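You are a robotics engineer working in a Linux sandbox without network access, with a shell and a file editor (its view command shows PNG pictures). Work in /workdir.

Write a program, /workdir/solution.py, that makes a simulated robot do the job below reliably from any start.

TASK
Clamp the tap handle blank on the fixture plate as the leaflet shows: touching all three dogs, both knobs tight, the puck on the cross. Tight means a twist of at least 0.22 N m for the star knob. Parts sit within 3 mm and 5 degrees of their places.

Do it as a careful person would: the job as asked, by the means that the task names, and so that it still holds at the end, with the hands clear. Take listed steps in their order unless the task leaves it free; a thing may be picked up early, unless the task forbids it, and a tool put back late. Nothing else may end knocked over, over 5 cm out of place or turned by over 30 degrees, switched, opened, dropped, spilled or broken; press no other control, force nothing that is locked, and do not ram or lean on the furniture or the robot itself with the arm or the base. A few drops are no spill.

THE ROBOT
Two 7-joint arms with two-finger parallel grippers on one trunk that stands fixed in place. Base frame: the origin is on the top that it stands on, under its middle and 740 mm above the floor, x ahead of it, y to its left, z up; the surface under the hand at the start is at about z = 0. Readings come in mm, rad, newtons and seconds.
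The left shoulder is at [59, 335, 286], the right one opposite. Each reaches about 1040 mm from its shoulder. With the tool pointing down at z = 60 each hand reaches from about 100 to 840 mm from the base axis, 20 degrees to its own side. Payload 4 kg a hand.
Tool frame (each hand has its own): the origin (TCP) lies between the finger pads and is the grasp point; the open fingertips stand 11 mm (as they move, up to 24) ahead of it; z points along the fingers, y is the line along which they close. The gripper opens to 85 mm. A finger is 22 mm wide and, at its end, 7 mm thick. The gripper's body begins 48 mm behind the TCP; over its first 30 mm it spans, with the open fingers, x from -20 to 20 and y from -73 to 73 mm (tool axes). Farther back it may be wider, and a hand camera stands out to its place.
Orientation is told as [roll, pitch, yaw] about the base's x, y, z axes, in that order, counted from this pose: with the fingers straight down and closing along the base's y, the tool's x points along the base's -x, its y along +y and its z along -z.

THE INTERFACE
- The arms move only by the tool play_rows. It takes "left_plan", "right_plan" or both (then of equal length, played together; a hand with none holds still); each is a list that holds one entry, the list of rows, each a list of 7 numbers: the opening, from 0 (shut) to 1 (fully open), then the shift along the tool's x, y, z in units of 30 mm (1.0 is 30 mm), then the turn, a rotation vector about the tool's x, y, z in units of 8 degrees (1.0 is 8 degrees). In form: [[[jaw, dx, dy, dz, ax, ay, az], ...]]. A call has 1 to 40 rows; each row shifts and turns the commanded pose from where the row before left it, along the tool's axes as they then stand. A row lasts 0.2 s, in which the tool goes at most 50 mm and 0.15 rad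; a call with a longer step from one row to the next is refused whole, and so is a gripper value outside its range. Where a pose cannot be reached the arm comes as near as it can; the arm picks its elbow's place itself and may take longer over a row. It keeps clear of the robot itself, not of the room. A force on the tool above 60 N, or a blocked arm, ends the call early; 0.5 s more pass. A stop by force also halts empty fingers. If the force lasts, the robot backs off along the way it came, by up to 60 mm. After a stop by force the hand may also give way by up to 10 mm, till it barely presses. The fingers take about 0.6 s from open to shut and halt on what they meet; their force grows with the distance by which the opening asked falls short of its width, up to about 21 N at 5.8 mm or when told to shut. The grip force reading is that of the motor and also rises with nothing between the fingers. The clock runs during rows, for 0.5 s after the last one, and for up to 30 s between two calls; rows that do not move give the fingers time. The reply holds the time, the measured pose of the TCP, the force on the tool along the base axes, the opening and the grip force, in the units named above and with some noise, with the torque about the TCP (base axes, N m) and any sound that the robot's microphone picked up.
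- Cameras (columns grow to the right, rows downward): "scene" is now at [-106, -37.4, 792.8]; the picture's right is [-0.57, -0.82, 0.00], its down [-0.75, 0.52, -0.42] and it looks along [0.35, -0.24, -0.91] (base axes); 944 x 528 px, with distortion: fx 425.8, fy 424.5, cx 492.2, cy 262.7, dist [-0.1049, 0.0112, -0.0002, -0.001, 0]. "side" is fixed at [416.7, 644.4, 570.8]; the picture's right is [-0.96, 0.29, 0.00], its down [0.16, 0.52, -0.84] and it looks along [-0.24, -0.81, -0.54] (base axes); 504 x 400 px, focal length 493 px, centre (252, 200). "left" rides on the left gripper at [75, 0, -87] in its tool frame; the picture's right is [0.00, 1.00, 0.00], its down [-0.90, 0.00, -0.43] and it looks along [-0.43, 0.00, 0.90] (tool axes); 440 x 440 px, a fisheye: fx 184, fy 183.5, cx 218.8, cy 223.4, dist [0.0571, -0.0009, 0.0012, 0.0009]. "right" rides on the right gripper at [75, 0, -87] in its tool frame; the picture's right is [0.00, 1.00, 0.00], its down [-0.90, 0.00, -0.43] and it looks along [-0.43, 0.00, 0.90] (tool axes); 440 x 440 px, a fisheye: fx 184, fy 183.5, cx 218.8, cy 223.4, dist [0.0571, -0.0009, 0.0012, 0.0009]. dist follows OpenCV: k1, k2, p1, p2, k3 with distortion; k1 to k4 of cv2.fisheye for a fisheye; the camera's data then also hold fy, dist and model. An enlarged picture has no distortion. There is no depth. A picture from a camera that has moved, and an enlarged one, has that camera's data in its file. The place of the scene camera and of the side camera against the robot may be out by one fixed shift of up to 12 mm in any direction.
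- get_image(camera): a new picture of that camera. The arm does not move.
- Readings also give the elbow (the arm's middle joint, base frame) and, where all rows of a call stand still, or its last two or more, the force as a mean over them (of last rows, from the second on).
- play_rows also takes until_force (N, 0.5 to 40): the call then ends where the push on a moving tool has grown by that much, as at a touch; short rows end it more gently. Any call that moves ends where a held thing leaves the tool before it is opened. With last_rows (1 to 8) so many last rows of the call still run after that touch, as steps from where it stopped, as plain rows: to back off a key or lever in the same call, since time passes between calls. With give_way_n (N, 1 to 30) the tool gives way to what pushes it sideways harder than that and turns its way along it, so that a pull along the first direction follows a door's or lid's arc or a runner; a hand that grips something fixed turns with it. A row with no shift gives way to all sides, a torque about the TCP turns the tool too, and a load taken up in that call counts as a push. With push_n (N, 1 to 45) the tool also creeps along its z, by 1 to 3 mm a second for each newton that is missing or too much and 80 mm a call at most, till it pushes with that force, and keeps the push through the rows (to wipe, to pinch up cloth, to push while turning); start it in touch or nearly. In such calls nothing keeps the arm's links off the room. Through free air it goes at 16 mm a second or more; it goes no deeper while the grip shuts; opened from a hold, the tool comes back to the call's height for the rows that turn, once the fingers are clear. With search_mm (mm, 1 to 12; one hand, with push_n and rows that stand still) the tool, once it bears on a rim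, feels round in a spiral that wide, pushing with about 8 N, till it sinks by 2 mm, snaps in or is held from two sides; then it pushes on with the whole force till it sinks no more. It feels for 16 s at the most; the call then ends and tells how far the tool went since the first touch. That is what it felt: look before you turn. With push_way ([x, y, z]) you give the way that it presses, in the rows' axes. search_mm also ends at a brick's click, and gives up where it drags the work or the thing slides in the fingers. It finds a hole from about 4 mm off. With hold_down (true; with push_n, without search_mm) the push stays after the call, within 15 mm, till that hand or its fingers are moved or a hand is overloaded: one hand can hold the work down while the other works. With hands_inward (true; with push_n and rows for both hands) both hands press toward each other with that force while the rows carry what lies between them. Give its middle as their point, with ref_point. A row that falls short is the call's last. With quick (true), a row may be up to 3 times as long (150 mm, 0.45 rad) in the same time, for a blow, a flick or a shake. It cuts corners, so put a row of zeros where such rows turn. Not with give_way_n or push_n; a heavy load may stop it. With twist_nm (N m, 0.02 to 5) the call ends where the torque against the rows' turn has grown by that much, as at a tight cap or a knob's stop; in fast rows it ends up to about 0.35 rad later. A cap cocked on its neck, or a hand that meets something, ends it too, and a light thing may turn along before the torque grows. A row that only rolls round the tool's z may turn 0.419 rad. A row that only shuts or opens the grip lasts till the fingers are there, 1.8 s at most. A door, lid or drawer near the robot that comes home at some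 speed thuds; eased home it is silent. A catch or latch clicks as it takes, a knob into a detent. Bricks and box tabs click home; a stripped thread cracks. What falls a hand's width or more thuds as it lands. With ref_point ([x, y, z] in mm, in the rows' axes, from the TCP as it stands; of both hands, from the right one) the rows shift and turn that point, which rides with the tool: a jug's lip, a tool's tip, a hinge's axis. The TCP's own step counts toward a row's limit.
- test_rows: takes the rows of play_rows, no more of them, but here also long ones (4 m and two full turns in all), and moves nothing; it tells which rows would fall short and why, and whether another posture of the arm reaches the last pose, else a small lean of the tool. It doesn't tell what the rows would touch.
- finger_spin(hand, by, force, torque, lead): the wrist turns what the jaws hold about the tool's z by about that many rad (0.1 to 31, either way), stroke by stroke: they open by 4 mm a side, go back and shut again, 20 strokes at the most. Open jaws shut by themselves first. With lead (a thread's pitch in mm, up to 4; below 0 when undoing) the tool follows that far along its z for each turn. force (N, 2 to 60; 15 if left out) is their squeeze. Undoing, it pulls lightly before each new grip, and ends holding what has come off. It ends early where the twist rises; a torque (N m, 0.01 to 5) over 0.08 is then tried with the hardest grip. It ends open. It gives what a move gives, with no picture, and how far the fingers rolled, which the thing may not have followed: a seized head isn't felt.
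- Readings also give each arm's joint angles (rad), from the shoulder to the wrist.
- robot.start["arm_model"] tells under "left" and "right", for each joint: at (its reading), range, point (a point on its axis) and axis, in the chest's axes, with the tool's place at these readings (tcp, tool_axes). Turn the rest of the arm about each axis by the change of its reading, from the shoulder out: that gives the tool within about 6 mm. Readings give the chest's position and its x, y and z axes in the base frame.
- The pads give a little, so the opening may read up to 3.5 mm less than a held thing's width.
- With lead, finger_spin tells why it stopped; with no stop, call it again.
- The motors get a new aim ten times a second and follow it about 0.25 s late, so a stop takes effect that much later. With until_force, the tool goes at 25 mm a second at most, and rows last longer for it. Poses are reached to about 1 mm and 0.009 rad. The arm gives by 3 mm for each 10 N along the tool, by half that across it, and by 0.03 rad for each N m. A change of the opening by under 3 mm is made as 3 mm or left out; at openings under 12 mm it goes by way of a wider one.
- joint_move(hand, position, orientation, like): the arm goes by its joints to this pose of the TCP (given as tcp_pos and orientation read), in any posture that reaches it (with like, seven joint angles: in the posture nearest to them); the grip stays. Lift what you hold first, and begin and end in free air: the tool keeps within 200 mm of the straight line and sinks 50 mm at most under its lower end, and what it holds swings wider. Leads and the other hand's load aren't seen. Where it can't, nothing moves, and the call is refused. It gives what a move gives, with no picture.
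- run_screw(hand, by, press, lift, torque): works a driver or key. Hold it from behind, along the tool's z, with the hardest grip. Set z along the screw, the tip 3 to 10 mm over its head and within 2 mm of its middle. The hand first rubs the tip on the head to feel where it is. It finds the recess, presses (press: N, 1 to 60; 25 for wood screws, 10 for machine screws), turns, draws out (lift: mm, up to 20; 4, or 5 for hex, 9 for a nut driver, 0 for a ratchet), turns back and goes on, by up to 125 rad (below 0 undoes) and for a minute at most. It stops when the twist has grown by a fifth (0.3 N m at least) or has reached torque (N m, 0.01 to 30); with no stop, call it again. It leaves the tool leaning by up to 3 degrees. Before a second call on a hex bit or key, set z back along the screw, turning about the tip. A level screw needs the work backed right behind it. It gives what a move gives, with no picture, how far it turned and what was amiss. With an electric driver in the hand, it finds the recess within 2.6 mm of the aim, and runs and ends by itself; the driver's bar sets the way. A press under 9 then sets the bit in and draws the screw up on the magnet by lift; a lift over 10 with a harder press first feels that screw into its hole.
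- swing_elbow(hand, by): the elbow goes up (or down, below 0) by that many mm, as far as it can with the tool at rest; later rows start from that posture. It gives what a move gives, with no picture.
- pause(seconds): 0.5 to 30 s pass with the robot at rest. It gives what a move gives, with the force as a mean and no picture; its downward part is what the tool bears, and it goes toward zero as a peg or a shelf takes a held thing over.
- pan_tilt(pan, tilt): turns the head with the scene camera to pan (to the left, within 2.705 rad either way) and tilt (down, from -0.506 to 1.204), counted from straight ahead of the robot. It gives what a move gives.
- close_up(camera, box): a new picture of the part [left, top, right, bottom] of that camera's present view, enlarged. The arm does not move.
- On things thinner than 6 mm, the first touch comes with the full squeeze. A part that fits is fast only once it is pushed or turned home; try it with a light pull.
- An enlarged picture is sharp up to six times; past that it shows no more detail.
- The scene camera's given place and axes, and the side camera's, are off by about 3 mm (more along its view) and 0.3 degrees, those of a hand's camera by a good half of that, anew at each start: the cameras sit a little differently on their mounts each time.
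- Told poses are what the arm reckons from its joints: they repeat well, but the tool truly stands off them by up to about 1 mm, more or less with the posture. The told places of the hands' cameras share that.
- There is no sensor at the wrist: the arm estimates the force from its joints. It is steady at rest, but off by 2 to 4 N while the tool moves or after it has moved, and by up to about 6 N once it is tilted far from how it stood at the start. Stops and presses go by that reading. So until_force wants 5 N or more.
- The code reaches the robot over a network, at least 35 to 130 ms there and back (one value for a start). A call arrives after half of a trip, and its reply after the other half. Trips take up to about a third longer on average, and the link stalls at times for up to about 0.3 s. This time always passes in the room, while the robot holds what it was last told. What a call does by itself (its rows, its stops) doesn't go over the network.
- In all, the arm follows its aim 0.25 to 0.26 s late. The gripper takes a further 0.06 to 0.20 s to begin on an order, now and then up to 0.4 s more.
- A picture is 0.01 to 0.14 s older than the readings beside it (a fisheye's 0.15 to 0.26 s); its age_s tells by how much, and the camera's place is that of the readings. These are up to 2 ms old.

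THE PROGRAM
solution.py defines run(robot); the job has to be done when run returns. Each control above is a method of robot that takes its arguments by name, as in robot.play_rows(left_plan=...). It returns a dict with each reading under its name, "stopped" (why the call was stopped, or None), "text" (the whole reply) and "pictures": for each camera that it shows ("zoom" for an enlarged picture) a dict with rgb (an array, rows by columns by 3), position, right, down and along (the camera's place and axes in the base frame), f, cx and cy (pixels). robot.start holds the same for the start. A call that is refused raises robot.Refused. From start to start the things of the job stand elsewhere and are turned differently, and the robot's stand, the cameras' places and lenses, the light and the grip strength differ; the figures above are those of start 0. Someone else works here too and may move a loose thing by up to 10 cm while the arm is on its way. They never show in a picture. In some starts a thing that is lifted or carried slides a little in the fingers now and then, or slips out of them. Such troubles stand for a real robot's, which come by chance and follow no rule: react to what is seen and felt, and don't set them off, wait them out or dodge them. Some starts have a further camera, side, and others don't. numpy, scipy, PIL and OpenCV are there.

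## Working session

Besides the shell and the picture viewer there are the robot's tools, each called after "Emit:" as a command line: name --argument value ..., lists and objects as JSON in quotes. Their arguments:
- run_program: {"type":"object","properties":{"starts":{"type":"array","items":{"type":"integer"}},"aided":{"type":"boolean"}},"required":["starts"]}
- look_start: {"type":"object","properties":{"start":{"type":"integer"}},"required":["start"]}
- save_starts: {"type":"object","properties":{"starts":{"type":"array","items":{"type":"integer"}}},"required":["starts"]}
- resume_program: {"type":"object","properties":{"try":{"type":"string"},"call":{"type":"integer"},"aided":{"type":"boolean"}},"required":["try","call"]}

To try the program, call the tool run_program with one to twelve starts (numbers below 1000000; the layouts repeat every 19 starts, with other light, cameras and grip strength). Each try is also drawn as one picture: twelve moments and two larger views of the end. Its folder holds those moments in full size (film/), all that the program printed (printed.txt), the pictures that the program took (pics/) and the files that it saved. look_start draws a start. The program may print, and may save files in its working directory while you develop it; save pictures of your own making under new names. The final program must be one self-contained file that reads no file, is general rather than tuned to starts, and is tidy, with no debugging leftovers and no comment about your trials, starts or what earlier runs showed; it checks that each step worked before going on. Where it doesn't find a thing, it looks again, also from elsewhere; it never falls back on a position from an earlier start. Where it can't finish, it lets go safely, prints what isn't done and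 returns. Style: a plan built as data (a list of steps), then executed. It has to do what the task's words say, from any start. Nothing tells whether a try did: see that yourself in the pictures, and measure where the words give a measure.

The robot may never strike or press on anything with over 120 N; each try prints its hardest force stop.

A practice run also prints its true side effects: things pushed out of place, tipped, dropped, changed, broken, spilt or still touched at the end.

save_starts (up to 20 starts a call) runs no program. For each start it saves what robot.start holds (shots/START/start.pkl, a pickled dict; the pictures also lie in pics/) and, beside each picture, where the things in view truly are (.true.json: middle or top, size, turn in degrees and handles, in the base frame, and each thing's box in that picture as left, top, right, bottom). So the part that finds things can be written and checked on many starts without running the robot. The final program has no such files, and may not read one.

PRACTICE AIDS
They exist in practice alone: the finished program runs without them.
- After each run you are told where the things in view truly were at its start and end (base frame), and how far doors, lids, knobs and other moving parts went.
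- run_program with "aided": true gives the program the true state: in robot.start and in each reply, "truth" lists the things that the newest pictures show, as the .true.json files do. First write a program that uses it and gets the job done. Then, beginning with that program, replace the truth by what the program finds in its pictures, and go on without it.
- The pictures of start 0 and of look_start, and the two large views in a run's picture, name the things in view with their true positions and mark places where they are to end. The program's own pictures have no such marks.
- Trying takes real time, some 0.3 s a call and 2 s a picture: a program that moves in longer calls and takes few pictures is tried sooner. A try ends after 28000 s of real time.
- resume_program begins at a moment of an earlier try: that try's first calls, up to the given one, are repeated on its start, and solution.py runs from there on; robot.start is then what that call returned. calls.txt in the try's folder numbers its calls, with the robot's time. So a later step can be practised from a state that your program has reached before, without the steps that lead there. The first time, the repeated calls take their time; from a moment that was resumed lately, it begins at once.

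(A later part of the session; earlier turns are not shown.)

```bash
cd /workdir; cat src/p5*.py
```

```text
# ---------------------------------------------------------------- finding things by their edges

COLOURS = {  # how well a pixel's log(red/green) and log(green/blue) fit a material, from 0 to 1
    'brass': lambda rg, gb: (gb - 0.45) / 0.2,
    'grey': lambda rg, gb: (0.33 - np.abs(rg + gb)) / 0.12,
    'blue': lambda rg, gb: (-rg - gb - 0.2) / 0.2,
    'steel': lambda rg, gb: (rg + gb + 0.4) / 0.2,
    'red': lambda rg, gb: (rg - 0.4) / 0.2,
    'plywood': lambda rg, gb: (rg + gb - 0.15) / 0.15,
    'fibreboard': lambda rg, gb: np.minimum(gb - rg - 0.01, gb - 0.1) / 0.06,
    'walnut': lambda rg, gb: np.minimum(rg - gb + 0.09, rg - 0.13) / 0.06,
}
DIRECTIONS = 12


class View:
    """An enlarged picture, reduced to its sharp edges and its colours."""

    def __init__(self, camera, picture):
        self.camera, self.told = camera, picture_pose(picture)
        self.focal, self.middle = picture['f'], np.array([picture['cx'], picture['cy']])
        self.rgb = picture['rgb']
        self.size = np.array(self.rgb.shape[1::-1])
        self.hidden = np.zeros(self.rgb.shape[:2], np.uint8)
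        smooth = cv2.GaussianBlur(self.rgb.astype(np.float32), (0, 0), 0.8)
        light = cv2.GaussianBlur(smooth, (0, 0), 3) + 15
        across, down = cv2.Sobel(smooth, -1, 1, 0) / light, cv2.Sobel(smooth, -1, 0, 1) / light
        xx, xy, yy = (cv2.transform(a * b, np.ones((1, 3))) for a, b in ((across, across), (across, down), (down, down)))
        self.normal = 0.5 * np.arctan2(2 * xy, xx - yy)
        slope = np.sqrt(xx + yy)
        rows, columns = np.indices(slope.shape, np.float32)
        cos, sin = np.cos(self.normal), np.sin(self.normal)
        far_back, back, ahead, far_ahead = (
            cv2.remap(slope, columns + step * cos, rows + step * sin, cv2.INTER_LINEAR, borderMode=cv2.BORDER_REPLICATE)
            for step in (-3, -1, 1, 3))
        self.offset = (ahead - back) / np.maximum(2 * (2 * slope - ahead - back), 1e-6)
        noise = np.percentile(slope[::3, ::3], 30)
        crest = np.maximum(slope - (far_back + far_ahead) / 2 - 0.7 * noise, 0) * (np.abs(self.offset) < 0.7)
        self.strength = crest / (crest + 1.5 * noise + 0.01)

    @property
    def pose(self):
        return self.told @ self.camera.correction

    @property
    def eye(self):
        return origin(self.pose)

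    def project(self, points):
        local = carry(inverse(self.pose), points)
        return self.middle + self.focal * local[..., :2] / np.maximum(local[..., 2:], 1)

    def rays(self, pixels):
        return np.c_[(pixels - self.middle) / self.focal, np.ones(len(pixels))] @ self.pose[:3, :3].T

    def onto_level(self, rays, height):
        return self.eye[:2] + rays[:, :2] * (height - self.eye[2]) / np.minimum(rays[:, 2:], -0.05)

    def cover(self, balls):
        """Marks what the balls (base frame) hide."""
        depth = carry(inverse(self.pose), balls[:, :3])[:, 2]
        for pixel, radius, z in zip(self.project(balls[:, :3]), balls[:, 3], depth):
            if z > radius + 10:
                cv2.circle(self.hidden, tuple(map(int, pixel)), int(self.focal * (radius + 1) / z), 1, -1)

    def cover_things(self, things):
        for thing in things:
            for solid in SOLIDS[thing.kind]:
                corners = carry(thing.pose, np.vstack(rims_of(solid)))
                corners = corners[carry(inverse(self.pose), corners)[:, 2] > 60]
                if len(corners):
                    cv2.fillConvexPoly(self.hidden, cv2.convexHull(self.project(corners).astype(np.int32)), 1)

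    def without(self, things):
        """The same view with the edges of these things taken out."""
        view = copy.copy(self)
        view.strength = self.strength.copy()
        for thing in things:
            points = outline(thing.kind, thing.pose, self.eye, 1.5)[0]
            radius = int(1.5 + self.focal / norm(thing.centre - self.eye))
            for pixel in self.project(points[self.shows(points)]).astype(int).tolist():
                cv2.circle(view.strength, pixel, radius, 0, -1)
        return view

    def footprint(self, nearest):
        """The corners of the part of the table that the view takes in."""
        places = self.onto_level(self.rays(self.size * np.array([[0, 0], [0, 1], [1, 0], [1, 1]])), 20)
        return np.clip([places.min(0), places.max(0)], [nearest, -830], [640, 830])

    def index(self, pixels):
        column, row = np.moveaxis(np.clip(np.rint(pixels), 0, self.size - 1).astype(int), -1, 0)
        return row, column

    def shows(self, points):
        pixels = self.project(points)
        return ((pixels > 2) & (pixels < self.size - 3)).all(-1) & (self.hidden[self.index(pixels)] == 0)

    def colour_fit(self, colour, points):
        logs = np.log(self.rgb[self.index(self.project(points))] + 8.0) - self.camera.cast
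        return np.clip(COLOURS[colour](logs[..., 0] - logs[..., 1], logs[..., 1] - logs[..., 2]), 0, 1)

    def edge_maps(self, corner, shape, cell, height):
        """The edges as seen on a level grid, one map for each direction, each edge spread by a cell."""
        rows, columns = np.nonzero((self.strength > 0.15) & (self.hidden == 0))
        pixels, normal = np.c_[columns, rows], self.normal[rows, columns]
        places = self.onto_level(self.rays(pixels), height)
        cells = np.rint((places - corner) / cell).astype(int)
        inside = ((cells >= 0) & (cells < shape)).all(1)
        along = self.onto_level(self.rays((pixels + np.c_[-np.sin(normal), np.cos(normal)])[inside]), height)
        maps = np.zeros((DIRECTIONS, *shape), np.float32)
        np.maximum.at(maps, (direction_of(along - places[inside]), *cells[inside].T), self.strength[rows, columns][inside])
        maps = np.maximum(maps, 0.8 * np.maximum(np.roll(maps, 1, 0), np.roll(maps, -1, 0)))
        maps = np.array([0.3 * layer + 0.7 * cv2.dilate(layer, np.ones((3, 3))) for layer in maps])
        return maps - 0.6 * maps.mean(0)

    def match(self, points, tangents, reach):
        """For model edges: their normals, how far along these the picture's edges lie, and how good these are."""
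        sight = points - self.eye
        normals = unit(np.cross(sight, tangents))
        pixels = self.project(points)
        along = unit(self.project(points + 0.1 * tangents) - pixels)
        across = along[:, ::-1] * [1, -1]
        per_mm = ((self.project(points + 0.1 * normals) - pixels) * across).sum(1)[:, None] / 0.1
        steps = np.linspace(-2, 2, int(np.clip(5 * reach * np.median(np.abs(per_mm)), 7, 61)) | 1) * reach
        index = self.index(pixels[:, None] + (steps * per_mm)[..., None] * across[:, None])
        normal = np.stack([np.cos(self.normal[index]), np.sin(self.normal[index])], -1)
        found = np.stack(index[::-1], -1) + np.clip(self.offset[index], -1, 1)[..., None] * normal
        gaps = ((found - pixels[:, None]) * across[:, None]).sum(-1) / per_mm
        quality = self.strength[index] * (normal * across[:, None]).sum(-1) ** 12 * np.exp(-0.5 * (gaps / reach) ** 2)
        best = np.arange(len(points)), quality.argmax(1)
        return normals, gaps[best], quality[best]


def direction_of(vectors):
    return np.rint(np.arctan2(vectors[:, 1], vectors[:, 0]) / np.pi * DIRECTIONS).astype(int) % DIRECTIONS


def outline(kind, pose, eye, spacing):
    """Evenly spread points on the edges of a thing that show from the eye, and the edges' directions there."""
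    eye = carry(inverse(pose), eye[None])[0]
    starts, ends = [], []
    for solid in SOLIDS[kind]:
        upper, lower = rims_of(solid)
        sides = np.diff(lower, axis=0)
        facing = (eye[0] - lower[:-1, 0]) * sides[:, 1] > (eye[1] - lower[:-1, 1]) * sides[:, 0]
        corners = (facing != np.roll(facing, 1)) | (facing & (not solid.round))
        for a, b, shown in ((upper, upper[1:], facing | (eye[2] > solid.high)),
                            (lower, lower[1:], facing | (eye[2] < solid.low)), (upper, lower[:-1], corners)):
            starts.append(a[:-1][shown])
            ends.append(b[shown])
    for line in MARKS.get(kind, ()):
        if eye[2] > line[0, 2]:
            starts.append(line[:-1])
            ends.append(line[1:])
    starts, edges = np.vstack(starts), np.vstack(ends) - np.vstack(starts)
    lengths = norm(np.cross(edges, unit(eye - starts))) + 1e-6
    total = np.cumsum(lengths)
    marks = np.arange(spacing / 2, total[-1], spacing)
    which = np.searchsorted(total, marks)
    points = starts[which] + edges[which] * (1 - (total[which] - marks) / lengths[which])[:, None]
    sight = sight_lines(points, eye)
    shown = np.min([solid_distance(solid, sight).min(1) for solid in SOLIDS[kind]], 0) > -0.3
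    return carry(pose, points[shown]), unit(edges[which][shown]) @ pose[:3, :3].T


def sight_lines(points, eye):
    return points[:, None] + unit(eye - points)[:, None] * np.array([1.5, 3, 6, 10, 15, 21, 28, 36, 46, 58])[:, None]


@functools.cache
def skin_of(kind):
    """A kind's colour, and points just inside the solids that have it."""
    solids = [solid for solid in SOLIDS[kind] if solid.colour]
    points = []
    for solid in solids:
        rim = np.vstack([rim[:-1:max(1, len(rim) // 6)] for rim in rims_of(solid)])
        inward = [solid.x, solid.y, (solid.low + solid.high) / 2] - rim
        points.append(rim + 0.05 * inward + 1.5 * unit(inward))
    return (solids[0].colour, np.vstack(points)) if solids else (None, None)


def search(kind, views, rests, low, high, heights, cell, count):
    """The likeliest poses of a kind with its middle between the places low and high and at one of the heights."""
    height, middle = np.mean(heights), Thing(kind, np.eye(4)).centre
    border = int((EXTENT[kind] * (2 if kind == 'leaflet' else 1) + np.ptp(heights)) / cell) + 4
    inner = np.ceil((high - low) / cell).astype(int) + 1
    corner, shape = low - border * cell, inner + 2 * border
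    colour, skin = skin_of(kind)
    level = np.stack([*grid(*(corner[i] + cell * np.arange(shape[i]) for i in range(2))), np.full(shape.prod(), height)], -1)
    layers = [[*view.edge_maps(corner, shape, cell, height),
               (view.colour_fit(colour, level) - 1).reshape(shape).astype(np.float32) if colour else None]
              for view in views]
    centre = np.r_[(low + high) / 2, height]
    slack = int(np.ptp(heights) / 2 / cell) + 1
    found = []
    for rest in rests:
        pose = shift(*centre) @ rest @ shift(*-middle)
        totals = np.zeros((len(heights), *inner), np.float32)
        for view, maps in zip(views, layers):
            points, tangents = outline(kind, pose, view.eye, max(2.5 * cell, EXTENT[kind] / 12))
            places = view.onto_level(points - view.eye, height)
            directions = direction_of(view.onto_level(points + 0.1 * tangents - view.eye, height) - places)
            parts = [(places, directions, 1 / (len(places) + 6))]
            if colour:
                parts.append((view.onto_level(carry(pose, skin) - view.eye, height), [DIRECTIONS] * len(skin), 0.4 / len(skin)))
            score = 0
            for places, channels, weight in parts:
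                cells = np.clip(np.rint((places - centre[:2]) / cell).astype(int) + border - slack, 0, 2 * (border - slack))
                total = np.zeros(inner + 2 * slack, np.float32)
                for channel, (i, j) in zip(channels, cells.tolist()):
                    total += maps[channel][i:i + len(total), j:j + total.shape[1]]
                score = score + weight * total
            slant = (centre - view.eye)[:2] / (view.eye[2] - height)
            for total, z in zip(totals, heights):
                i, j = np.clip(np.rint(slant * (z - height) / cell).astype(int) + slack, 0, 2 * slack)
                total += score[i:i + inner[0], j:j + inner[1]]
        best = totals.max(0)
        for _ in range(min(count, 4)):
            i, j = np.unravel_index(best.argmax(), best.shape)
            place = np.r_[low + cell * np.array([i, j]), heights[totals[:, i, j].argmax()]]
            found.append((best[i, j] / len(views), shift(*(place - centre)) @ pose))
            near = int(12 / cell)
            best[max(0, i - near):i + near, max(0, j - near):j + near] = -9
    return sorted(found, key=lambda item: -item[0])


def in_sight(points, thing, view, world):
    """Which points of a thing lie in a view, with no other thing before them."""
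    shown = view.shows(points)
    if world:
        shown &= world.distance_to_things(sight_lines(points, view.eye), ignore=[thing]).min(1) > -1
    return shown


def evidence(thing, view, world, reach):
    """The thing's edges that the view can show, matched with the picture's; and the share of all edges that they are."""
    points, tangents = outline(thing.kind, thing.pose, view.eye, np.clip(EXTENT[thing.kind] / 35, 1, 4))
    shown = in_sight(points, thing, view, world)
    if not shown.any():
        return points[:0], points[:0], points[:0, 0], points[:0, 0], 0.0
    return points[shown], *view.match(points[shown], tangents[shown], reach), shown.mean()


def support(thing, views, world=None):
    """How well the views bear a thing's pose out (0 to 1), and the share of its edges that they can show."""
    matches = [evidence(thing, view, world, 0.25 + 0.7 * norm(thing.centre - view.eye) / view.focal) for view in views]
    quality = np.concatenate([match[3] for match in matches])
    score = quality.sum() / (len(quality) + 10)
    colour, skin = skin_of(thing.kind)
    if colour:
        points = carry(thing.pose, skin)
        fits = np.concatenate([view.colour_fit(colour, points)[in_sight(points, thing, view, world)] for view in views])
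        score *= min(1, 0.3 + 1.4 * fits.mean()) if len(fits) else 1
    for view, ((height, colour), side) in itertools.product(views, zip(FACES.get(thing.kind, ()), (1, -1))):
        points = carry(thing.pose, circle(14, 0, 0, height))
        shown = in_sight(points, thing, view, world)
        if shown.any() and angle(view.eye - thing.centre, side * thing.pose[:3, 2]) < 70:
            score *= 0.65 + 0.35 * view.colour_fit(colour, points[shown]).mean()
    return score, max(match[4] for match in matches)


ANY_WAY = np.eye(6)
LEVEL = np.eye(6)[[0, 1, 2, 5]]
SLIDING = np.eye(6)[[0, 1, 5]]


def fit(thing, views, freedom, world=None, reaches=(2.0, 1.4, 1.0, 0.7, 0.5, 0.4)):
    """Moves a thing within its freedom (rows of shifts and turns) until its edges lie on those of the views."""
    for reach in reaches:
        points, normals, gaps, quality = (np.concatenate(parts) for parts in
                                          zip(*(evidence(thing, view, world, reach)[:4] for view in views)))
        jacobian = np.c_[normals, np.cross(points - thing.centre, normals) / 20] @ freedom.T
        step = robust_step(jacobian, gaps, quality, reach, 0.15 * np.eye(len(freedom))) @ freedom
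        thing.pose = shift(*step[:3]) @ thing.pose
        thing.turn_by(step[3:] / 20)
    return thing


def robust_step(jacobian, gaps, quality, reach, damping, pull=0.0):
    weights = quality
    for _ in range(3):
        step = np.linalg.solve(jacobian.T * weights @ jacobian + damping, jacobian.T * weights @ gaps + pull)
        weights = quality / (1 + ((gaps - jacobian @ step) / (0.5 * reach)) ** 2)
    return step


def calibrate(plate, views, world=None):
    """Finds the plate's place together with how the cameras of the views sit on their mounts."""
    cameras = list(dict.fromkeys(view.camera for view in views))
    prior = np.concatenate([[0, 0, 0]] + [camera.stiffness for camera in cameras])
    for reach in (5, 4, 3, 2, 1.4, 1.0, 0.7, 0.5, 0.4):
        jacobians, gaps, weights = [], [], []
        for view in views:
            points, normals, gap, quality, _ = evidence(plate, view, world, reach)
            jacobian = np.zeros((len(points), len(prior)))
            jacobian[:, :3] = np.c_[normals, np.cross(points - plate.centre, normals)] @ SLIDING.T
            first, axes = 3 + 6 * cameras.index(view.camera), view.pose[:3, :3]
            jacobian[:, first:first + 6] = -np.c_[normals @ axes, np.cross(points - view.eye, normals) @ axes]
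            jacobians.append(jacobian)
            gaps.append(gap)
            weights.append(quality)
        state = np.concatenate([[0, 0, 0]] + [np.r_[origin(camera.correction), rotation_between(np.eye(4), camera.correction)]
                                              for camera in cameras])
        step = robust_step(np.vstack(jacobians), np.concatenate(gaps), np.concatenate(weights), reach,
                           np.diag(prior + 1e-3), -prior * state)
        plate.pose = shift(*step[:2]) @ plate.pose @ turn(Z, np.degrees(step[2]))
        for camera, change in zip(cameras, step[3:].reshape(-1, 6)):
            camera.correction = camera.correction @ frame(spin(change[3:]), change[:3])


@dataclass(frozen=True)
class Sweep:
    """How an overview is searched for a kind."""
    rests: np.ndarray
    height: float  # of the thing's centre
    cell: float
    window: float  # the width searched with one perspective, as a share of the eye's height
    nearest: float = -50.0  # how far ahead of the robot the search begins


SWEEPS = {
    'plate': Sweep(turn(Z, np.arange(0, 360, 3.0)), 9, 3, 1.0),
    'board': Sweep(turn(Z, np.arange(0, 360, 3.0)), 6, 3, 1.0),
    'leaflet': Sweep(turn(Z, np.arange(-20, 21, 2.0)) @ turn(Y, -59.0), 131, 4, 0.12, 420),
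    'blank': Sweep(turn(Z, np.arange(0, 180, 2.0)), 32, 3, 0.6),
    'strip': Sweep(turn(Z, np.arange(0, 180, 2.0)), 24, 3, 1.0),
    'bar': Sweep(turn(Z, np.arange(0, 360, 5.0)), 26, 2.5, 0.6),
    'puck': Sweep(attitudes((0, 40, 110), 45), 20, 2, 0.35),
    'dog': Sweep(np.vstack([attitudes((0, 45), 45), attitudes((95,), 20)]), 24, 2, 0.2),
    'knob': Sweep(np.vstack([attitudes((0,), spins=range(0, 60, 15)), attitudes((45,), 45, (0, 30))]), 24, 2, 0.25),
    'post': Sweep(np.vstack([attitudes((0, 45), 45), attitudes((95,), 15)]), 26, 2, 0.18),
}
CLOSE_RESTS = {
    'puck': attitudes((0, 35, 60, 90, 120, 150, 180), 20),
    'dog': attitudes((0, 25, 48, 70, 90, 105, 180), 15),
    'knob': np.vstack([attitudes((0, 180), spins=range(0, 60, 10)), attitudes((30, 52), 20, (0, 20, 40)),
                       attitudes((90, 135), 20, (30,))]),
    'post': attitudes((0, 25, 48, 70, 90, 102, 180), 15),
}
WIDE_REACHES = (5, 3, 2, 1.4, 1.0, 0.7, 0.5, 0.4)
CONFIRMED = 0.42  # the support from which a thing counts as found
CONVINCING = 0.5  # the support from which no other pose is tried for a thing that is where it was expected


def sightings(kind, views):
    """Rough guesses of where things of a kind are in overviews, the likeliest first."""
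    sweep, found = SWEEPS[kind], []
    for view in views:
        low, high = view.footprint(sweep.nearest)
        counts = np.ceil((high - low) / (sweep.window * view.eye[2])).astype(int)
        for index in np.ndindex(*counts):
            first, last = (low + (high - low) * (np.array(index) + side) / counts for side in (0, 1))
            found += search(kind, [view], sweep.rests, first, last, [sweep.height], sweep.cell, PARTS.get(kind, 1))
    guesses = []
    for score, pose in sorted(found, key=lambda item: -item[0]):
        guess = Thing(kind, pose)
        if score > 0.13 and len(guesses) < 8 \
                and all(norm(guess.centre - other.centre) > min(EXTENT[kind] / 2, 40) for other in guesses):
            guesses.append(guess)
    return guesses


def levelled(thing):
    """A copy of a thing that is turned upright."""
    level = copy.copy(thing)
    level.turn_by(np.radians(tilt(thing.pose)) * unit(np.cross(thing.pose[:3, 2], Z)))
    return level


def identify(guess, views, world):
    """The pose that close views from several sides bear out best for a thing near the guess, with its support."""
    kind, place = guess.kind, guess.centre
    if is_round(kind):
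        rests, reach, cell, reaches = CLOSE_RESTS[kind], 20, 1.2, WIDE_REACHES[2:]
    else:
        yaws, pitches, rolls = grid(heading(guess.pose) + np.add.outer(range(0, SYMMETRY[kind], 180), range(-6, 7, 2)).ravel(),
                                    (0, -6, 6, -13, 13), (0, -20, 20))
        rests, reach, cell, reaches = turn(Z, yaws) @ turn(Y, pitches) @ turn(X, rolls), 25, 2.0, WIDE_REACHES[1:]
    heights = np.arange(max(4, place[2] - 22), place[2] + 23, 2.0)
    rated = []
    for _, pose in search(kind, views, rests, place[:2] - reach, place[:2] + reach, heights, cell, 1)[:7]:
        thing = fit(Thing(kind, pose), views, ANY_WAY, world, reaches)
        rated.append((support(thing, views, world)[0], thing))
        if tilt(thing.pose) < (8 if is_round(kind) else 15):
            level = fit(levelled(thing), views, LEVEL, world, reaches)
            rated.append((support(level, views, world)[0] * 1.12, level))
    return max(rated, key=lambda item: item[0])
```

```bash
cd /workdir; cat src/p6*.py
```

```text
# ---------------------------------------------------------------- choosing how to hold a thing

FINGER_ROOM = 9.0  # how much wider than a thing the fingers are opened
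EASED = shift(z=2.5)  # coming close to what lies below costs less than coming close to what stands beside


@dataclass
class Grips:
    """Ways to hold a kind of thing at one width: tool poses in its frame, with a cost for holding it poorly."""
    width: float
    tools: np.ndarray
    costs: np.ndarray
    exact: bool = True  # whether the thing keeps its pose as the fingers shut


def rate_grips(width, centre, spots, axes, aside, depth):
    """Grips with the tips `depth` past the centre, and which of the spots around the centre their pads bear on."""
    tip = fingertip(width)
    tools = shift(*centre) @ axes @ DOWN @ shift(-aside, 0, depth - tip)
    local = carry(inverse(tools), centre + spots)
    on_pad = (np.abs(local[..., 0]) < 11) & (local[..., 2] < tip)
    contact = on_pad.sum(1) / on_pad.sum(1).max()
    lever = norm(on_pad @ spots) / np.maximum(on_pad.sum(1), 1)
    return tools, np.where(contact > 0.3, 5 * (1 - contact) ** 2 + lever / 6 + np.abs(aside) / 12, np.inf), on_pad


@functools.cache
def grips_across(kind, max_pitch=135, by_pin=False):
    """Grips that close across a thing's body, or across its pin, pitched from its own upright by up to max_pitch."""
    solid = SOLIDS[kind][by_pin]
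    width = 2 * solid.half_x if by_pin else WIDTHS[kind]
    if solid.round:
        pitch, aside, depth, flip = grid(range(-135, 136, 15), range(-9, 10, 3), np.arange(-4.5, 16, 2.5), [0])
        lines = [-8.3, 8.3] if solid.lobe_depth else [0]
    else:
        pitch, aside, depth, flip = grid(range(-40, 41, 8), [0], np.arange(-6, 11, 1.0), range(0, SYMMETRY[kind], 180))
        lines = range(-10, 11, 2)
    half_height = (solid.high - solid.low) / 2
    x, z = grid(lines, np.arange(0.5 - half_height, half_height))
    tools, costs, on_pad = rate_grips(width, np.array([solid.x, 0, solid.low + half_height]), np.c_[x, 0 * x, z],
                                      turn(Y, pitch) @ turn(Z, flip), aside, depth)
    usable = np.isfinite(costs) & (np.abs(pitch) <= max_pitch)
    if solid.lobe_depth:
        usable &= on_pad.reshape(len(tools), 2, -1).sum(2).min(1) >= 3
    if not solid.round:
        usable &= lowest(tools, gripper_balls(width)) > 1.5
    if by_pin:
        balls = gripper_balls(width)
        usable &= (solid_distance(SOLIDS[kind][0], carry(tools, balls[:, :3])) - balls[:, 3]).min(1) > 1.5
    return Grips(width, tools[usable], (costs + np.abs(pitch) / 60 + 5 * by_pin)[usable])


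@functools.cache
def grips_endwise(kind, skew=0):
    """Grips that close on the two ends of a round thing, or askew to its axis."""
    aside, depth, flip = grid(range(-9, 10, 3), np.arange(2, 11, 2.0), [0, 180])
    axes = turn(X, 90.0) @ turn(Z, float(skew))
    rims = np.vstack([rim for solid in SOLIDS[kind] for rim in rims_of(solid)]) @ axes[:3, :3]
    low, high = rims.min(0), rims.max(0)
    tools, costs, _ = rate_grips((high - low)[1], axes[:3, :3] @ (low + high) / 2, carry(axes @ turn(X, 90.0), circle(7, 0, 0, 0)),
                                 axes @ turn(Z, flip), aside, depth)
    usable = np.isfinite(costs)
    return Grips((high - low)[1], tools[usable], costs[usable] + (8 if skew else 3), exact=not skew)


def grips_at(point, facing, width=0, opening=0):
    """Ways to have the fingertips at a point of the plate, with upright sides that face a heading.

    These sides are the pads if the fingers are to shut to a width, else the edges of the shut fingers.
    """
    lean, flip = grid(range(-30, 31, 15), (0, 180))
    axes = turn(Z, facing) @ turn(X, lean) @ turn(Z, flip + 90 * (width > 0)) @ DOWN @ shift(z=-fingertip(width))
    return Grips(opening, shift(*point) @ shift(z=-lowest(axes, gripper_balls(width)[:8])) @ axes, np.abs(lean) / 15)


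def all_grips(kind, askew):
    """The families of grips by which a thing can at least be moved elsewhere."""
    if askew:
        return [grips_endwise(kind, skew) for skew in range(-75, 76, 15) if skew and is_round(kind)]
    return [grips_across(kind), *([grips_endwise(kind)] if is_round(kind) else []),
            *([grips_across(kind, by_pin=True)] if kind in ('dog', 'post') else [])]


def alike(kind, pose):
    """The poses of a thing that can't be told from the given one; for a round thing one has a level y."""
    if SYMMETRY[kind] < 60 and tilt(pose) > 1:
        pose = pose @ turn(Z, np.degrees(np.arctan2(pose[2, 1], pose[2, 0])))
    return pose @ turn(Z, np.arange(0, 360, SYMMETRY[kind]))


def backed_off(tools, balls):
    """The poses from which hands come in along their fingers."""
    return tools @ shift(z=-np.maximum(65, (HIGH - lowest(tools, balls)) / np.maximum(-tools[..., 2, 2], 0.4)))


def cost_of_room(room):
    return np.where(room > 1.5, 0.2 * np.maximum(0, 6 - room) ** 2, np.inf)


class Options:
    """What it costs to have the hand at a thing, for each grip (rows) and each of its like poses (columns)."""

    def __init__(self, arm, thing, pose, grips, opening, roll):
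        self.arm, self.thing, self.poses = arm, thing, alike(thing.kind, pose)
        self.open, self.shut = gripper_balls(opening), gripper_balls(grips.width)
        self.rolls = turn(Z, np.arange(30, roll + 1, 30.0))
        self.tools = self.poses @ grips.tools[:, None]
        lean = angle(self.tools[..., :3, 2], -Z)
        usable = (lean < 63) & (lowest(self.tools, self.shut[:8]) > 1.5)
        self.plain, self.cost = np.full((2, *lean.shape), np.inf)
        self.checked = np.zeros(lean.shape, bool)
        if usable.any():
            self.plain[usable] = (lean[usable] / 25) ** 2 + 0.3 * arm.effort(self.tools[usable])
        for failure in arm.failures:
            distance, degrees = apart(self.tools, failure)
            self.plain += 4 * (distance < 120) * (degrees < 25)
        usable = np.isfinite(self.plain)
        if usable.any():
            room = arm.clearance(np.array([np.eye(4), EASED])[:, None] @ self.tools[usable], self.shut[:8], [thing])
            self.cost[usable] = np.where(room[0] > 1.5, self.plain[usable] + cost_of_room(room[1]), np.inf)

    def check(self, rows):
        """Brings the cost of the best option of each of these grips up to date with the whole way in and out."""
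        columns = self.cost[rows].argmin(1)
        fresh = ~self.checked[rows, columns]
        if not fresh.any():
            return
        index = rows[fresh], columns[fresh]
        tools = EASED @ self.tools[index][:, None]
        hover, rolled = backed_off(tools, self.open), tools @ self.rolls
        empty = np.concatenate([tools @ shift(z=-np.array([0, 8, 20, 40])), rolled], 1)
        loaded = shift(z=np.array([0, 15, 40, 90])) @ tools
        room = np.min([self.arm.clearance(empty, self.open, [self.thing]).min(1),
                       self.arm.clearance(loaded, self.shut, [self.thing]).min(1),
                       self.arm.clearance(hover, self.open, [self.thing]).min(1) - 4], 0)
        joints, reach = self.arm.posture(np.concatenate([tools, hover, loaded[:, -1:], rolled], 1))
        free = (reach.min(1) > 0.04) & (self.arm.link_clearance(joints[:, :3]).min(1) > 5)
        self.cost[index] = np.where(free, self.plain[index] + cost_of_room(room), np.inf)
        self.checked[index] = True

    def sure_cost(self):
        return np.where(self.checked, self.cost, np.inf)


@dataclass
class Move:
    """A way for an arm to take a thing and to set it at a target."""
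    cost: float
    arm: Arm
    thing: Thing
    grips: Grips
    opening: float
    grip: np.ndarray  # the tool's pose in the thing's frame
    start: np.ndarray  # the thing's pose now, as this grip counts it
    target: np.ndarray


def plan_move(arm, thing, grips, target=None, room=FINGER_ROOM, roll=0):
    """The cheapest free way to hold a thing where it is and at the target, where the hand can then roll; or None."""
    poses = [pose for pose in (None if thing is arm.held else thing.pose, target) if pose is not None]
    ends = [Options(arm, thing, pose, grips, grips.width + room, roll * (pose is poses[-1])) for pose in poses]
    for _ in range(40):
        hoped = grips.costs + sum(end.cost.min(1) for end in ends)
        sure = grips.costs + sum(end.sure_cost().min(1) for end in ends)
        if sure.min() <= hoped.min() + 0.4:
            break
        for end in ends:
            end.check(np.argsort(hoped)[:min(30, np.isfinite(hoped).sum())])
    row = sure.argmin()
    if np.isinf(sure[row]):
        return None
    start, target = (end.poses[end.sure_cost()[row].argmin()] for end in (ends[0], ends[-1]))
    return Move(sure[row], arm, thing, grips, grips.width + room, grips.tools[row], start, target)


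def cheapest(moves, good_enough=5.0):
    """The first good move, else the cheapest; or None."""
    best = None
    for move in filter(None, moves):
        best = move if best is None or move.cost < best.cost else best
        if best.cost < good_enough:
            break
    return best
```

```bash
cd /workdir; cat src/p7*.py
```

```text
# ---------------------------------------------------------------- the robot as a whole

class Cell:
    """The robot, with what it knows of the table. One arm works at a time; the other rests at its side."""

    def __init__(self, robot):
        self.robot, self.reply = robot, robot.start
        self.world = World()
        self.arms = [Arm(self, side, robot.start) for side in ('left', 'right')]
        for arm in self.arms:
            arm.camera = Camera(self, arm.side, robot.start['pictures'][arm.side], arm)
        self.scene = Camera(self, 'scene', robot.start['pictures']['scene'])
        self.trunk = [Thing('mast', np.eye(4))] + [arm.column for arm in self.arms]

    def call(self, control, **arguments):
        self.reply = getattr(self.robot, control)(**arguments)

    def make_way_for(self, arm):
        """Brings the other arm, or both, to rest."""
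        for other in self.arms:
            if other is not arm and not other.resting:
                other.travel(other.rest)

    def arms_for(self, point):
        """The arms, the handier one for a place first."""
        return sorted(self.arms, key=lambda arm: norm((point - arm.shoulder)[:2]) + 450 * arm.resting)

    def turn_head(self, pan):
        self.call('pan_tilt', pan=pan, tilt=1.2)
        self.scene.mount = picture_pose(self.robot.get_image(camera='scene')['pictures']['scene'])

    def view_from_elsewhere(self, arm, point, half_width, earlier=(), height=None, yaw=None, sides=range(0, 360, 30)):
        """Brings a hand's camera over the point, well away from the earlier views, and takes a picture."""
        self.make_way_for(arm)
        height = height or max(160 + 0.4 * half_width, 1.75 * half_width)
        yaws = np.r_[heading(arm.pose @ DOWN), np.arange(0, 360, 30.0)] if yaw is None else [yaw]
        slant, azimuth, yaws, lean, rise = grid([0.3, 0.5, 0.7], np.radians(sides), yaws, [0, 15, 30, -15], [0, 40, 110])
        eyes = point + (height + rise)[:, None] * np.c_[slant * np.cos(azimuth), slant * np.sin(azimuth), 1 + 0 * slant]
        poses = frame(np.eye(3), eyes) @ turn(unit(np.cross(Z, point - arm.shoulder)), lean) @ turn(Z, yaws) @ DOWN
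        poses = poses @ shift(*-origin(arm.camera.mount))
        off_axis = angle((poses @ arm.camera.mount)[:, :3, 2], point - eyes)
        cost = np.maximum(arm.effort(poses), apart(poses, arm.pose)[0] / 200)
        cost += 2 * slant ** 2 + np.abs(lean) / 30 + rise / 20 + np.where(off_axis < 35, (off_axis / 25) ** 2, np.inf)
        for view in earlier:
            cost[angle(eyes - point, view.eye - point) < 30] = np.inf
        balls = arm.balls()
        for index in np.argsort(cost)[:min(400, np.isfinite(cost).sum())]:
            sight = np.linspace(eyes[index], point, 20)[2:-4]
            in_the_way = norm(sight[:, None] - carry(poses[index], balls[:, :3])) - balls[:, 3]
            if (in_the_way.min(1) > np.linspace(3, 20, len(sight))).all() \
                    and arm.clearance(poses[index], balls, floor=HIGH - 18) > 18 \
                    and self.world.distance_to_things(sight, self.trunk).min() > 0:
                path = arm.route(poses[index])
                if path:
                    arm.go(*path)
                    return arm.camera.look(point, half_width)
        return None


def close_half_width(kind):
    return max(50, EXTENT[kind] - 8)


class Scout:
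    """Finds the things, and keeps the knowledge of them up to date."""

    def __init__(self, cell):
        self.cell, self.world = cell, cell.world
        self.unused_overview = None

    def overview(self, pan=-0.1):
        """With the arms out of the way: a wide view of the table, and sharper views of its parts."""
        self.cell.make_way_for(None)
        self.cell.turn_head(pan)
        wide = [self.cell.scene.look([330, -100, 0], 720)]
        sharp = [self.cell.scene.look([x, y, 15], 235) for x in (165, 385) for y in (220, -130, -480)]
        links = [link for arm in self.cell.arms for link in arm.at_rest]
        for view in wide + sharp:
            view.cover_things(self.cell.trunk + links + self.world.all('leaflet'))
        return wide, sharp

    def find_fixture(self, kind, wide, sharp):
        wide = [view.without(self.world.things) for view in wide]
        views, freedom, flips = (wide, SLIDING, [0]) if kind == 'leaflet' else (sharp, LEVEL, [0, 180])
        rated = []
        for guess in sightings(kind, wide)[:3]:
            fit(guess, wide, SLIDING, reaches=(10, 8, 6, 5, 4, 3, 2))
            for flip in flips:
                thing = fit(Thing(kind, guess.pose @ turn(Z, flip)), views, freedom, reaches=(8, 6, *WIDE_REACHES))
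                rated.append((support(thing, views)[0], thing))
        score, thing = max(rated, key=lambda item: item[0], default=(0, None))
        if score < CONFIRMED:
            raise Trouble(f'the {kind} was not found')
        return thing

    def survey(self, pan):
        """Finds the plate, the pin board and the leaflet, and trues the cameras on the plate."""
        self.world.things.clear()
        wide, sharp = self.overview(pan)
        for kind in FIXTURES:
            self.world.add(self.find_fixture(kind, wide, sharp))
        plate, scene = self.world.plate, self.cell.scene
        as_seen = plate.pose
        plate.pose = shift(z=-as_seen[2, 3]) @ as_seen
        for arm in self.cell.arms:
            views = self.calibration_views(arm, origin(plate.pose) + PLATE_TOP * Z)
            place = origin(plate.pose)[:2]
            plate.pose = search('plate', views, [turn(Z, heading(plate.pose))], place - 20, place + 20, [9], 2, 1)[0][1]
            calibrate(plate, views)
            if support(plate, views)[0] < CONFIRMED:
                raise Trouble(f'the {arm.side} camera does not make out the plate')
        change = plate.pose @ inverse(as_seen)
        scene.correction = inverse(scene.mount) @ change @ scene.mount @ scene.correction
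        calibrate(plate, sharp + views)
        for thing, views in zip(self.world.things[1:], (sharp, wide)):
            thing.pose = change @ thing.pose
            thing.pose[2, 3] = 0
            fit(thing, views, SLIDING, reaches=(8, 6, *WIDE_REACHES))
        for view in wide + sharp:
            view.cover_things(self.world.all('leaflet'))
        self.unused_overview = wide, sharp

    def calibration_views(self, arm, point):
        facing = np.degrees(np.arctan2(*(arm.shoulder - point)[1::-1]))
        views = [self.cell.view_from_elsewhere(arm, point, 120, height=200, yaw=facing + yaw) for yaw in (-70, 0, 70)]
        if not any(views):
            raise Trouble(f'the {arm.side} camera finds no place to look at the plate from')
        return list(filter(None, views))

    def hand_view(self, point, half_width, **choices):
        """A view of a place by whichever hand can take it, in a list."""
        views = (self.cell.view_from_elsewhere(arm, point, half_width, **choices) for arm in self.cell.arms_for(point))
        return list(itertools.islice(filter(None, views), 1))

    def searches(self):
        """Views to look for missing things in, from the likeliest places on: for large things and for small ones."""
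        last_place = self.world.lost[-1].centre if self.world.lost else np.array([300.0, 0, 20])
        while self.world.lost:
            thing = self.world.lost.pop()
            if self.world.missing(thing.kind):
                views = self.hand_view(np.r_[thing.centre[:2], 20], min(220, 100 + EXTENT[thing.kind]))
                yield views, views
        (wide, sharp), self.unused_overview = self.unused_overview or self.overview(), None
        if any(self.world.missing(kind) for kind in PARTS if not is_round(kind)):
            wide = wide + self.hand_view(self.cell.arms[1].shoulder * [1, 1, 0] + [235, -150, 20], 220)
        yield wide, sharp
        places = np.stack(grid([170, 400], [-560, -310, -60, 190, 440], [20]), -1)
        for place in sorted(places, key=lambda place: norm(place - last_place)):
            views = self.hand_view(place, 160)
            yield views, views

    def take_stock(self):
        """Makes sure that the place of every part is known."""
        searches = self.searches()
        while missing := [kind for kind in PARTS if self.world.missing(kind)]:
            large, small = next(searches, (None, None))
            if large is None:
                raise Trouble('not found: ' + ', '.join(missing))
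            for kind in missing:
                views = [view.without(self.world.things) for view in (small if is_round(kind) else large)]
                guesses = [guess for guess in sightings(kind, views) if not self.is_taken(guess)]
                for guess in guesses[:self.world.missing(kind) + 1]:
                    if self.world.missing(kind):
                        self.inspect(guess)
        self.world.lost.clear()

    def is_taken(self, thing):
        """Whether a known part is where this one is thought to be."""
        return any(norm(thing.centre - other.centre) < 11 for other in self.world.things if other.kind in PARTS)

    def inspect(self, guess, expected=False):
        """Looks at a place from two sides, and takes in the thing if it is there."""
        half_width, views = close_half_width(guess.kind), []
        for arm in self.cell.arms_for(guess.centre):
            while len(views) < 2 and (view := self.cell.view_from_elsewhere(arm, guess.centre, half_width, views)):
                views.append(view)
        if len(views) < 2:
            return None
        thing = fit(copy.copy(guess), views, LEVEL, self.world, WIDE_REACHES[2:])
        if not expected or support(thing, views, self.world)[0] < CONVINCING:
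            score, thing = identify(guess, [view.without(self.world.things) for view in views], self.world)
            if score < CONFIRMED or self.is_taken(thing):
                return None
        self.world.add(thing)
        for blank in self.world.all('blank'):
            if thing.kind == 'puck' and norm(thing.centre - blank.centre) < 30:
                seen = fit(copy.copy(blank), views, LEVEL, self.world.without(blank), WIDE_REACHES[1:])
                thing.pose = blank.pose @ inverse(seen.pose) @ thing.pose
        return thing

    def follow_plate(self, view):
        """Corrects the place of the plate by a view of it, and with it that of all that stands on it."""
        plate = self.world.plate
        before = inverse(plate.pose)
        fit(plate, [view], SLIDING, self.world)
        for thing in self.world.things:
            if thing.kind in PARTS and solid_distance(SOLIDS['plate'][0], carry(before, thing.centre[None] * [1, 1, 0]) + Z) < 0:
                thing.pose = plate.pose @ before @ thing.pose

    def locate(self, thing, place):
        """Finds a flat part anew that lies near its place on the plate; tells how far off it is, in mm and degrees."""
        views = self.hand_view(thing.centre, close_half_width(thing.kind))
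        if views:
            self.follow_plate(views[0])
            place = self.world.plate.pose @ place
            centre, rests = Thing(thing.kind, place).centre, turn(Z, heading(place) + np.arange(-12, 13.0))
            thing.pose = search(thing.kind, views, rests, centre[:2] - 25, centre[:2] + 25, centre[2:], 1.5, 1)[0][1]
            if support(fit(thing, views, SLIDING, self.world), views, self.world)[0] > 0.2:
                return apart(thing.pose, place)
        self.world.forget(thing)
        raise Trouble(f'the {thing.kind} is not to be seen at its place')

    def gap(self, part, dog):
        """Measures in a close view along a long part's side how far it is from the top of a dog, which may lean."""
        x, y, _ = origin(inverse(part.pose) @ dog.pose)
        outward = np.sign(y) * Y if abs(x) < SOLIDS[part.kind][0].half_x else np.sign(x) * X
        along = heading(part.pose) + 90 * outward[0]
        views = self.hand_view(dog.centre - 14 * part.pose[:3, :3] @ outward, 42, sides=(along, along + 180))
        if not views:
            raise Trouble('there is no place to look at the dogs from')
        seen = [fit(copy.copy(thing), views, SLIDING, self.world.without(thing), WIDE_REACHES[2:]) for thing in (part, dog)]
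        place = origin(inverse(seen[0].pose) @ seen[1].pose) * [1, 1, 0] + Z
        return solid_distance(SOLIDS[part.kind][0], place[None])[0] - WIDTHS['dog'] / 2

    def review(self, view, thing):
        """Corrects the place of a part by a view of it, and forgets the parts that are missing from that view."""
        for part in [other for other in self.world.things if other.kind in PARTS]:
            if part is thing:
                fit(part, [view], SLIDING, self.world, WIDE_REACHES[2:])
            score, share = support(part, [view], self.world)
            if share > 0.7 and score < (0.3 if part is thing else 0.1):
                self.world.forget(part)
```

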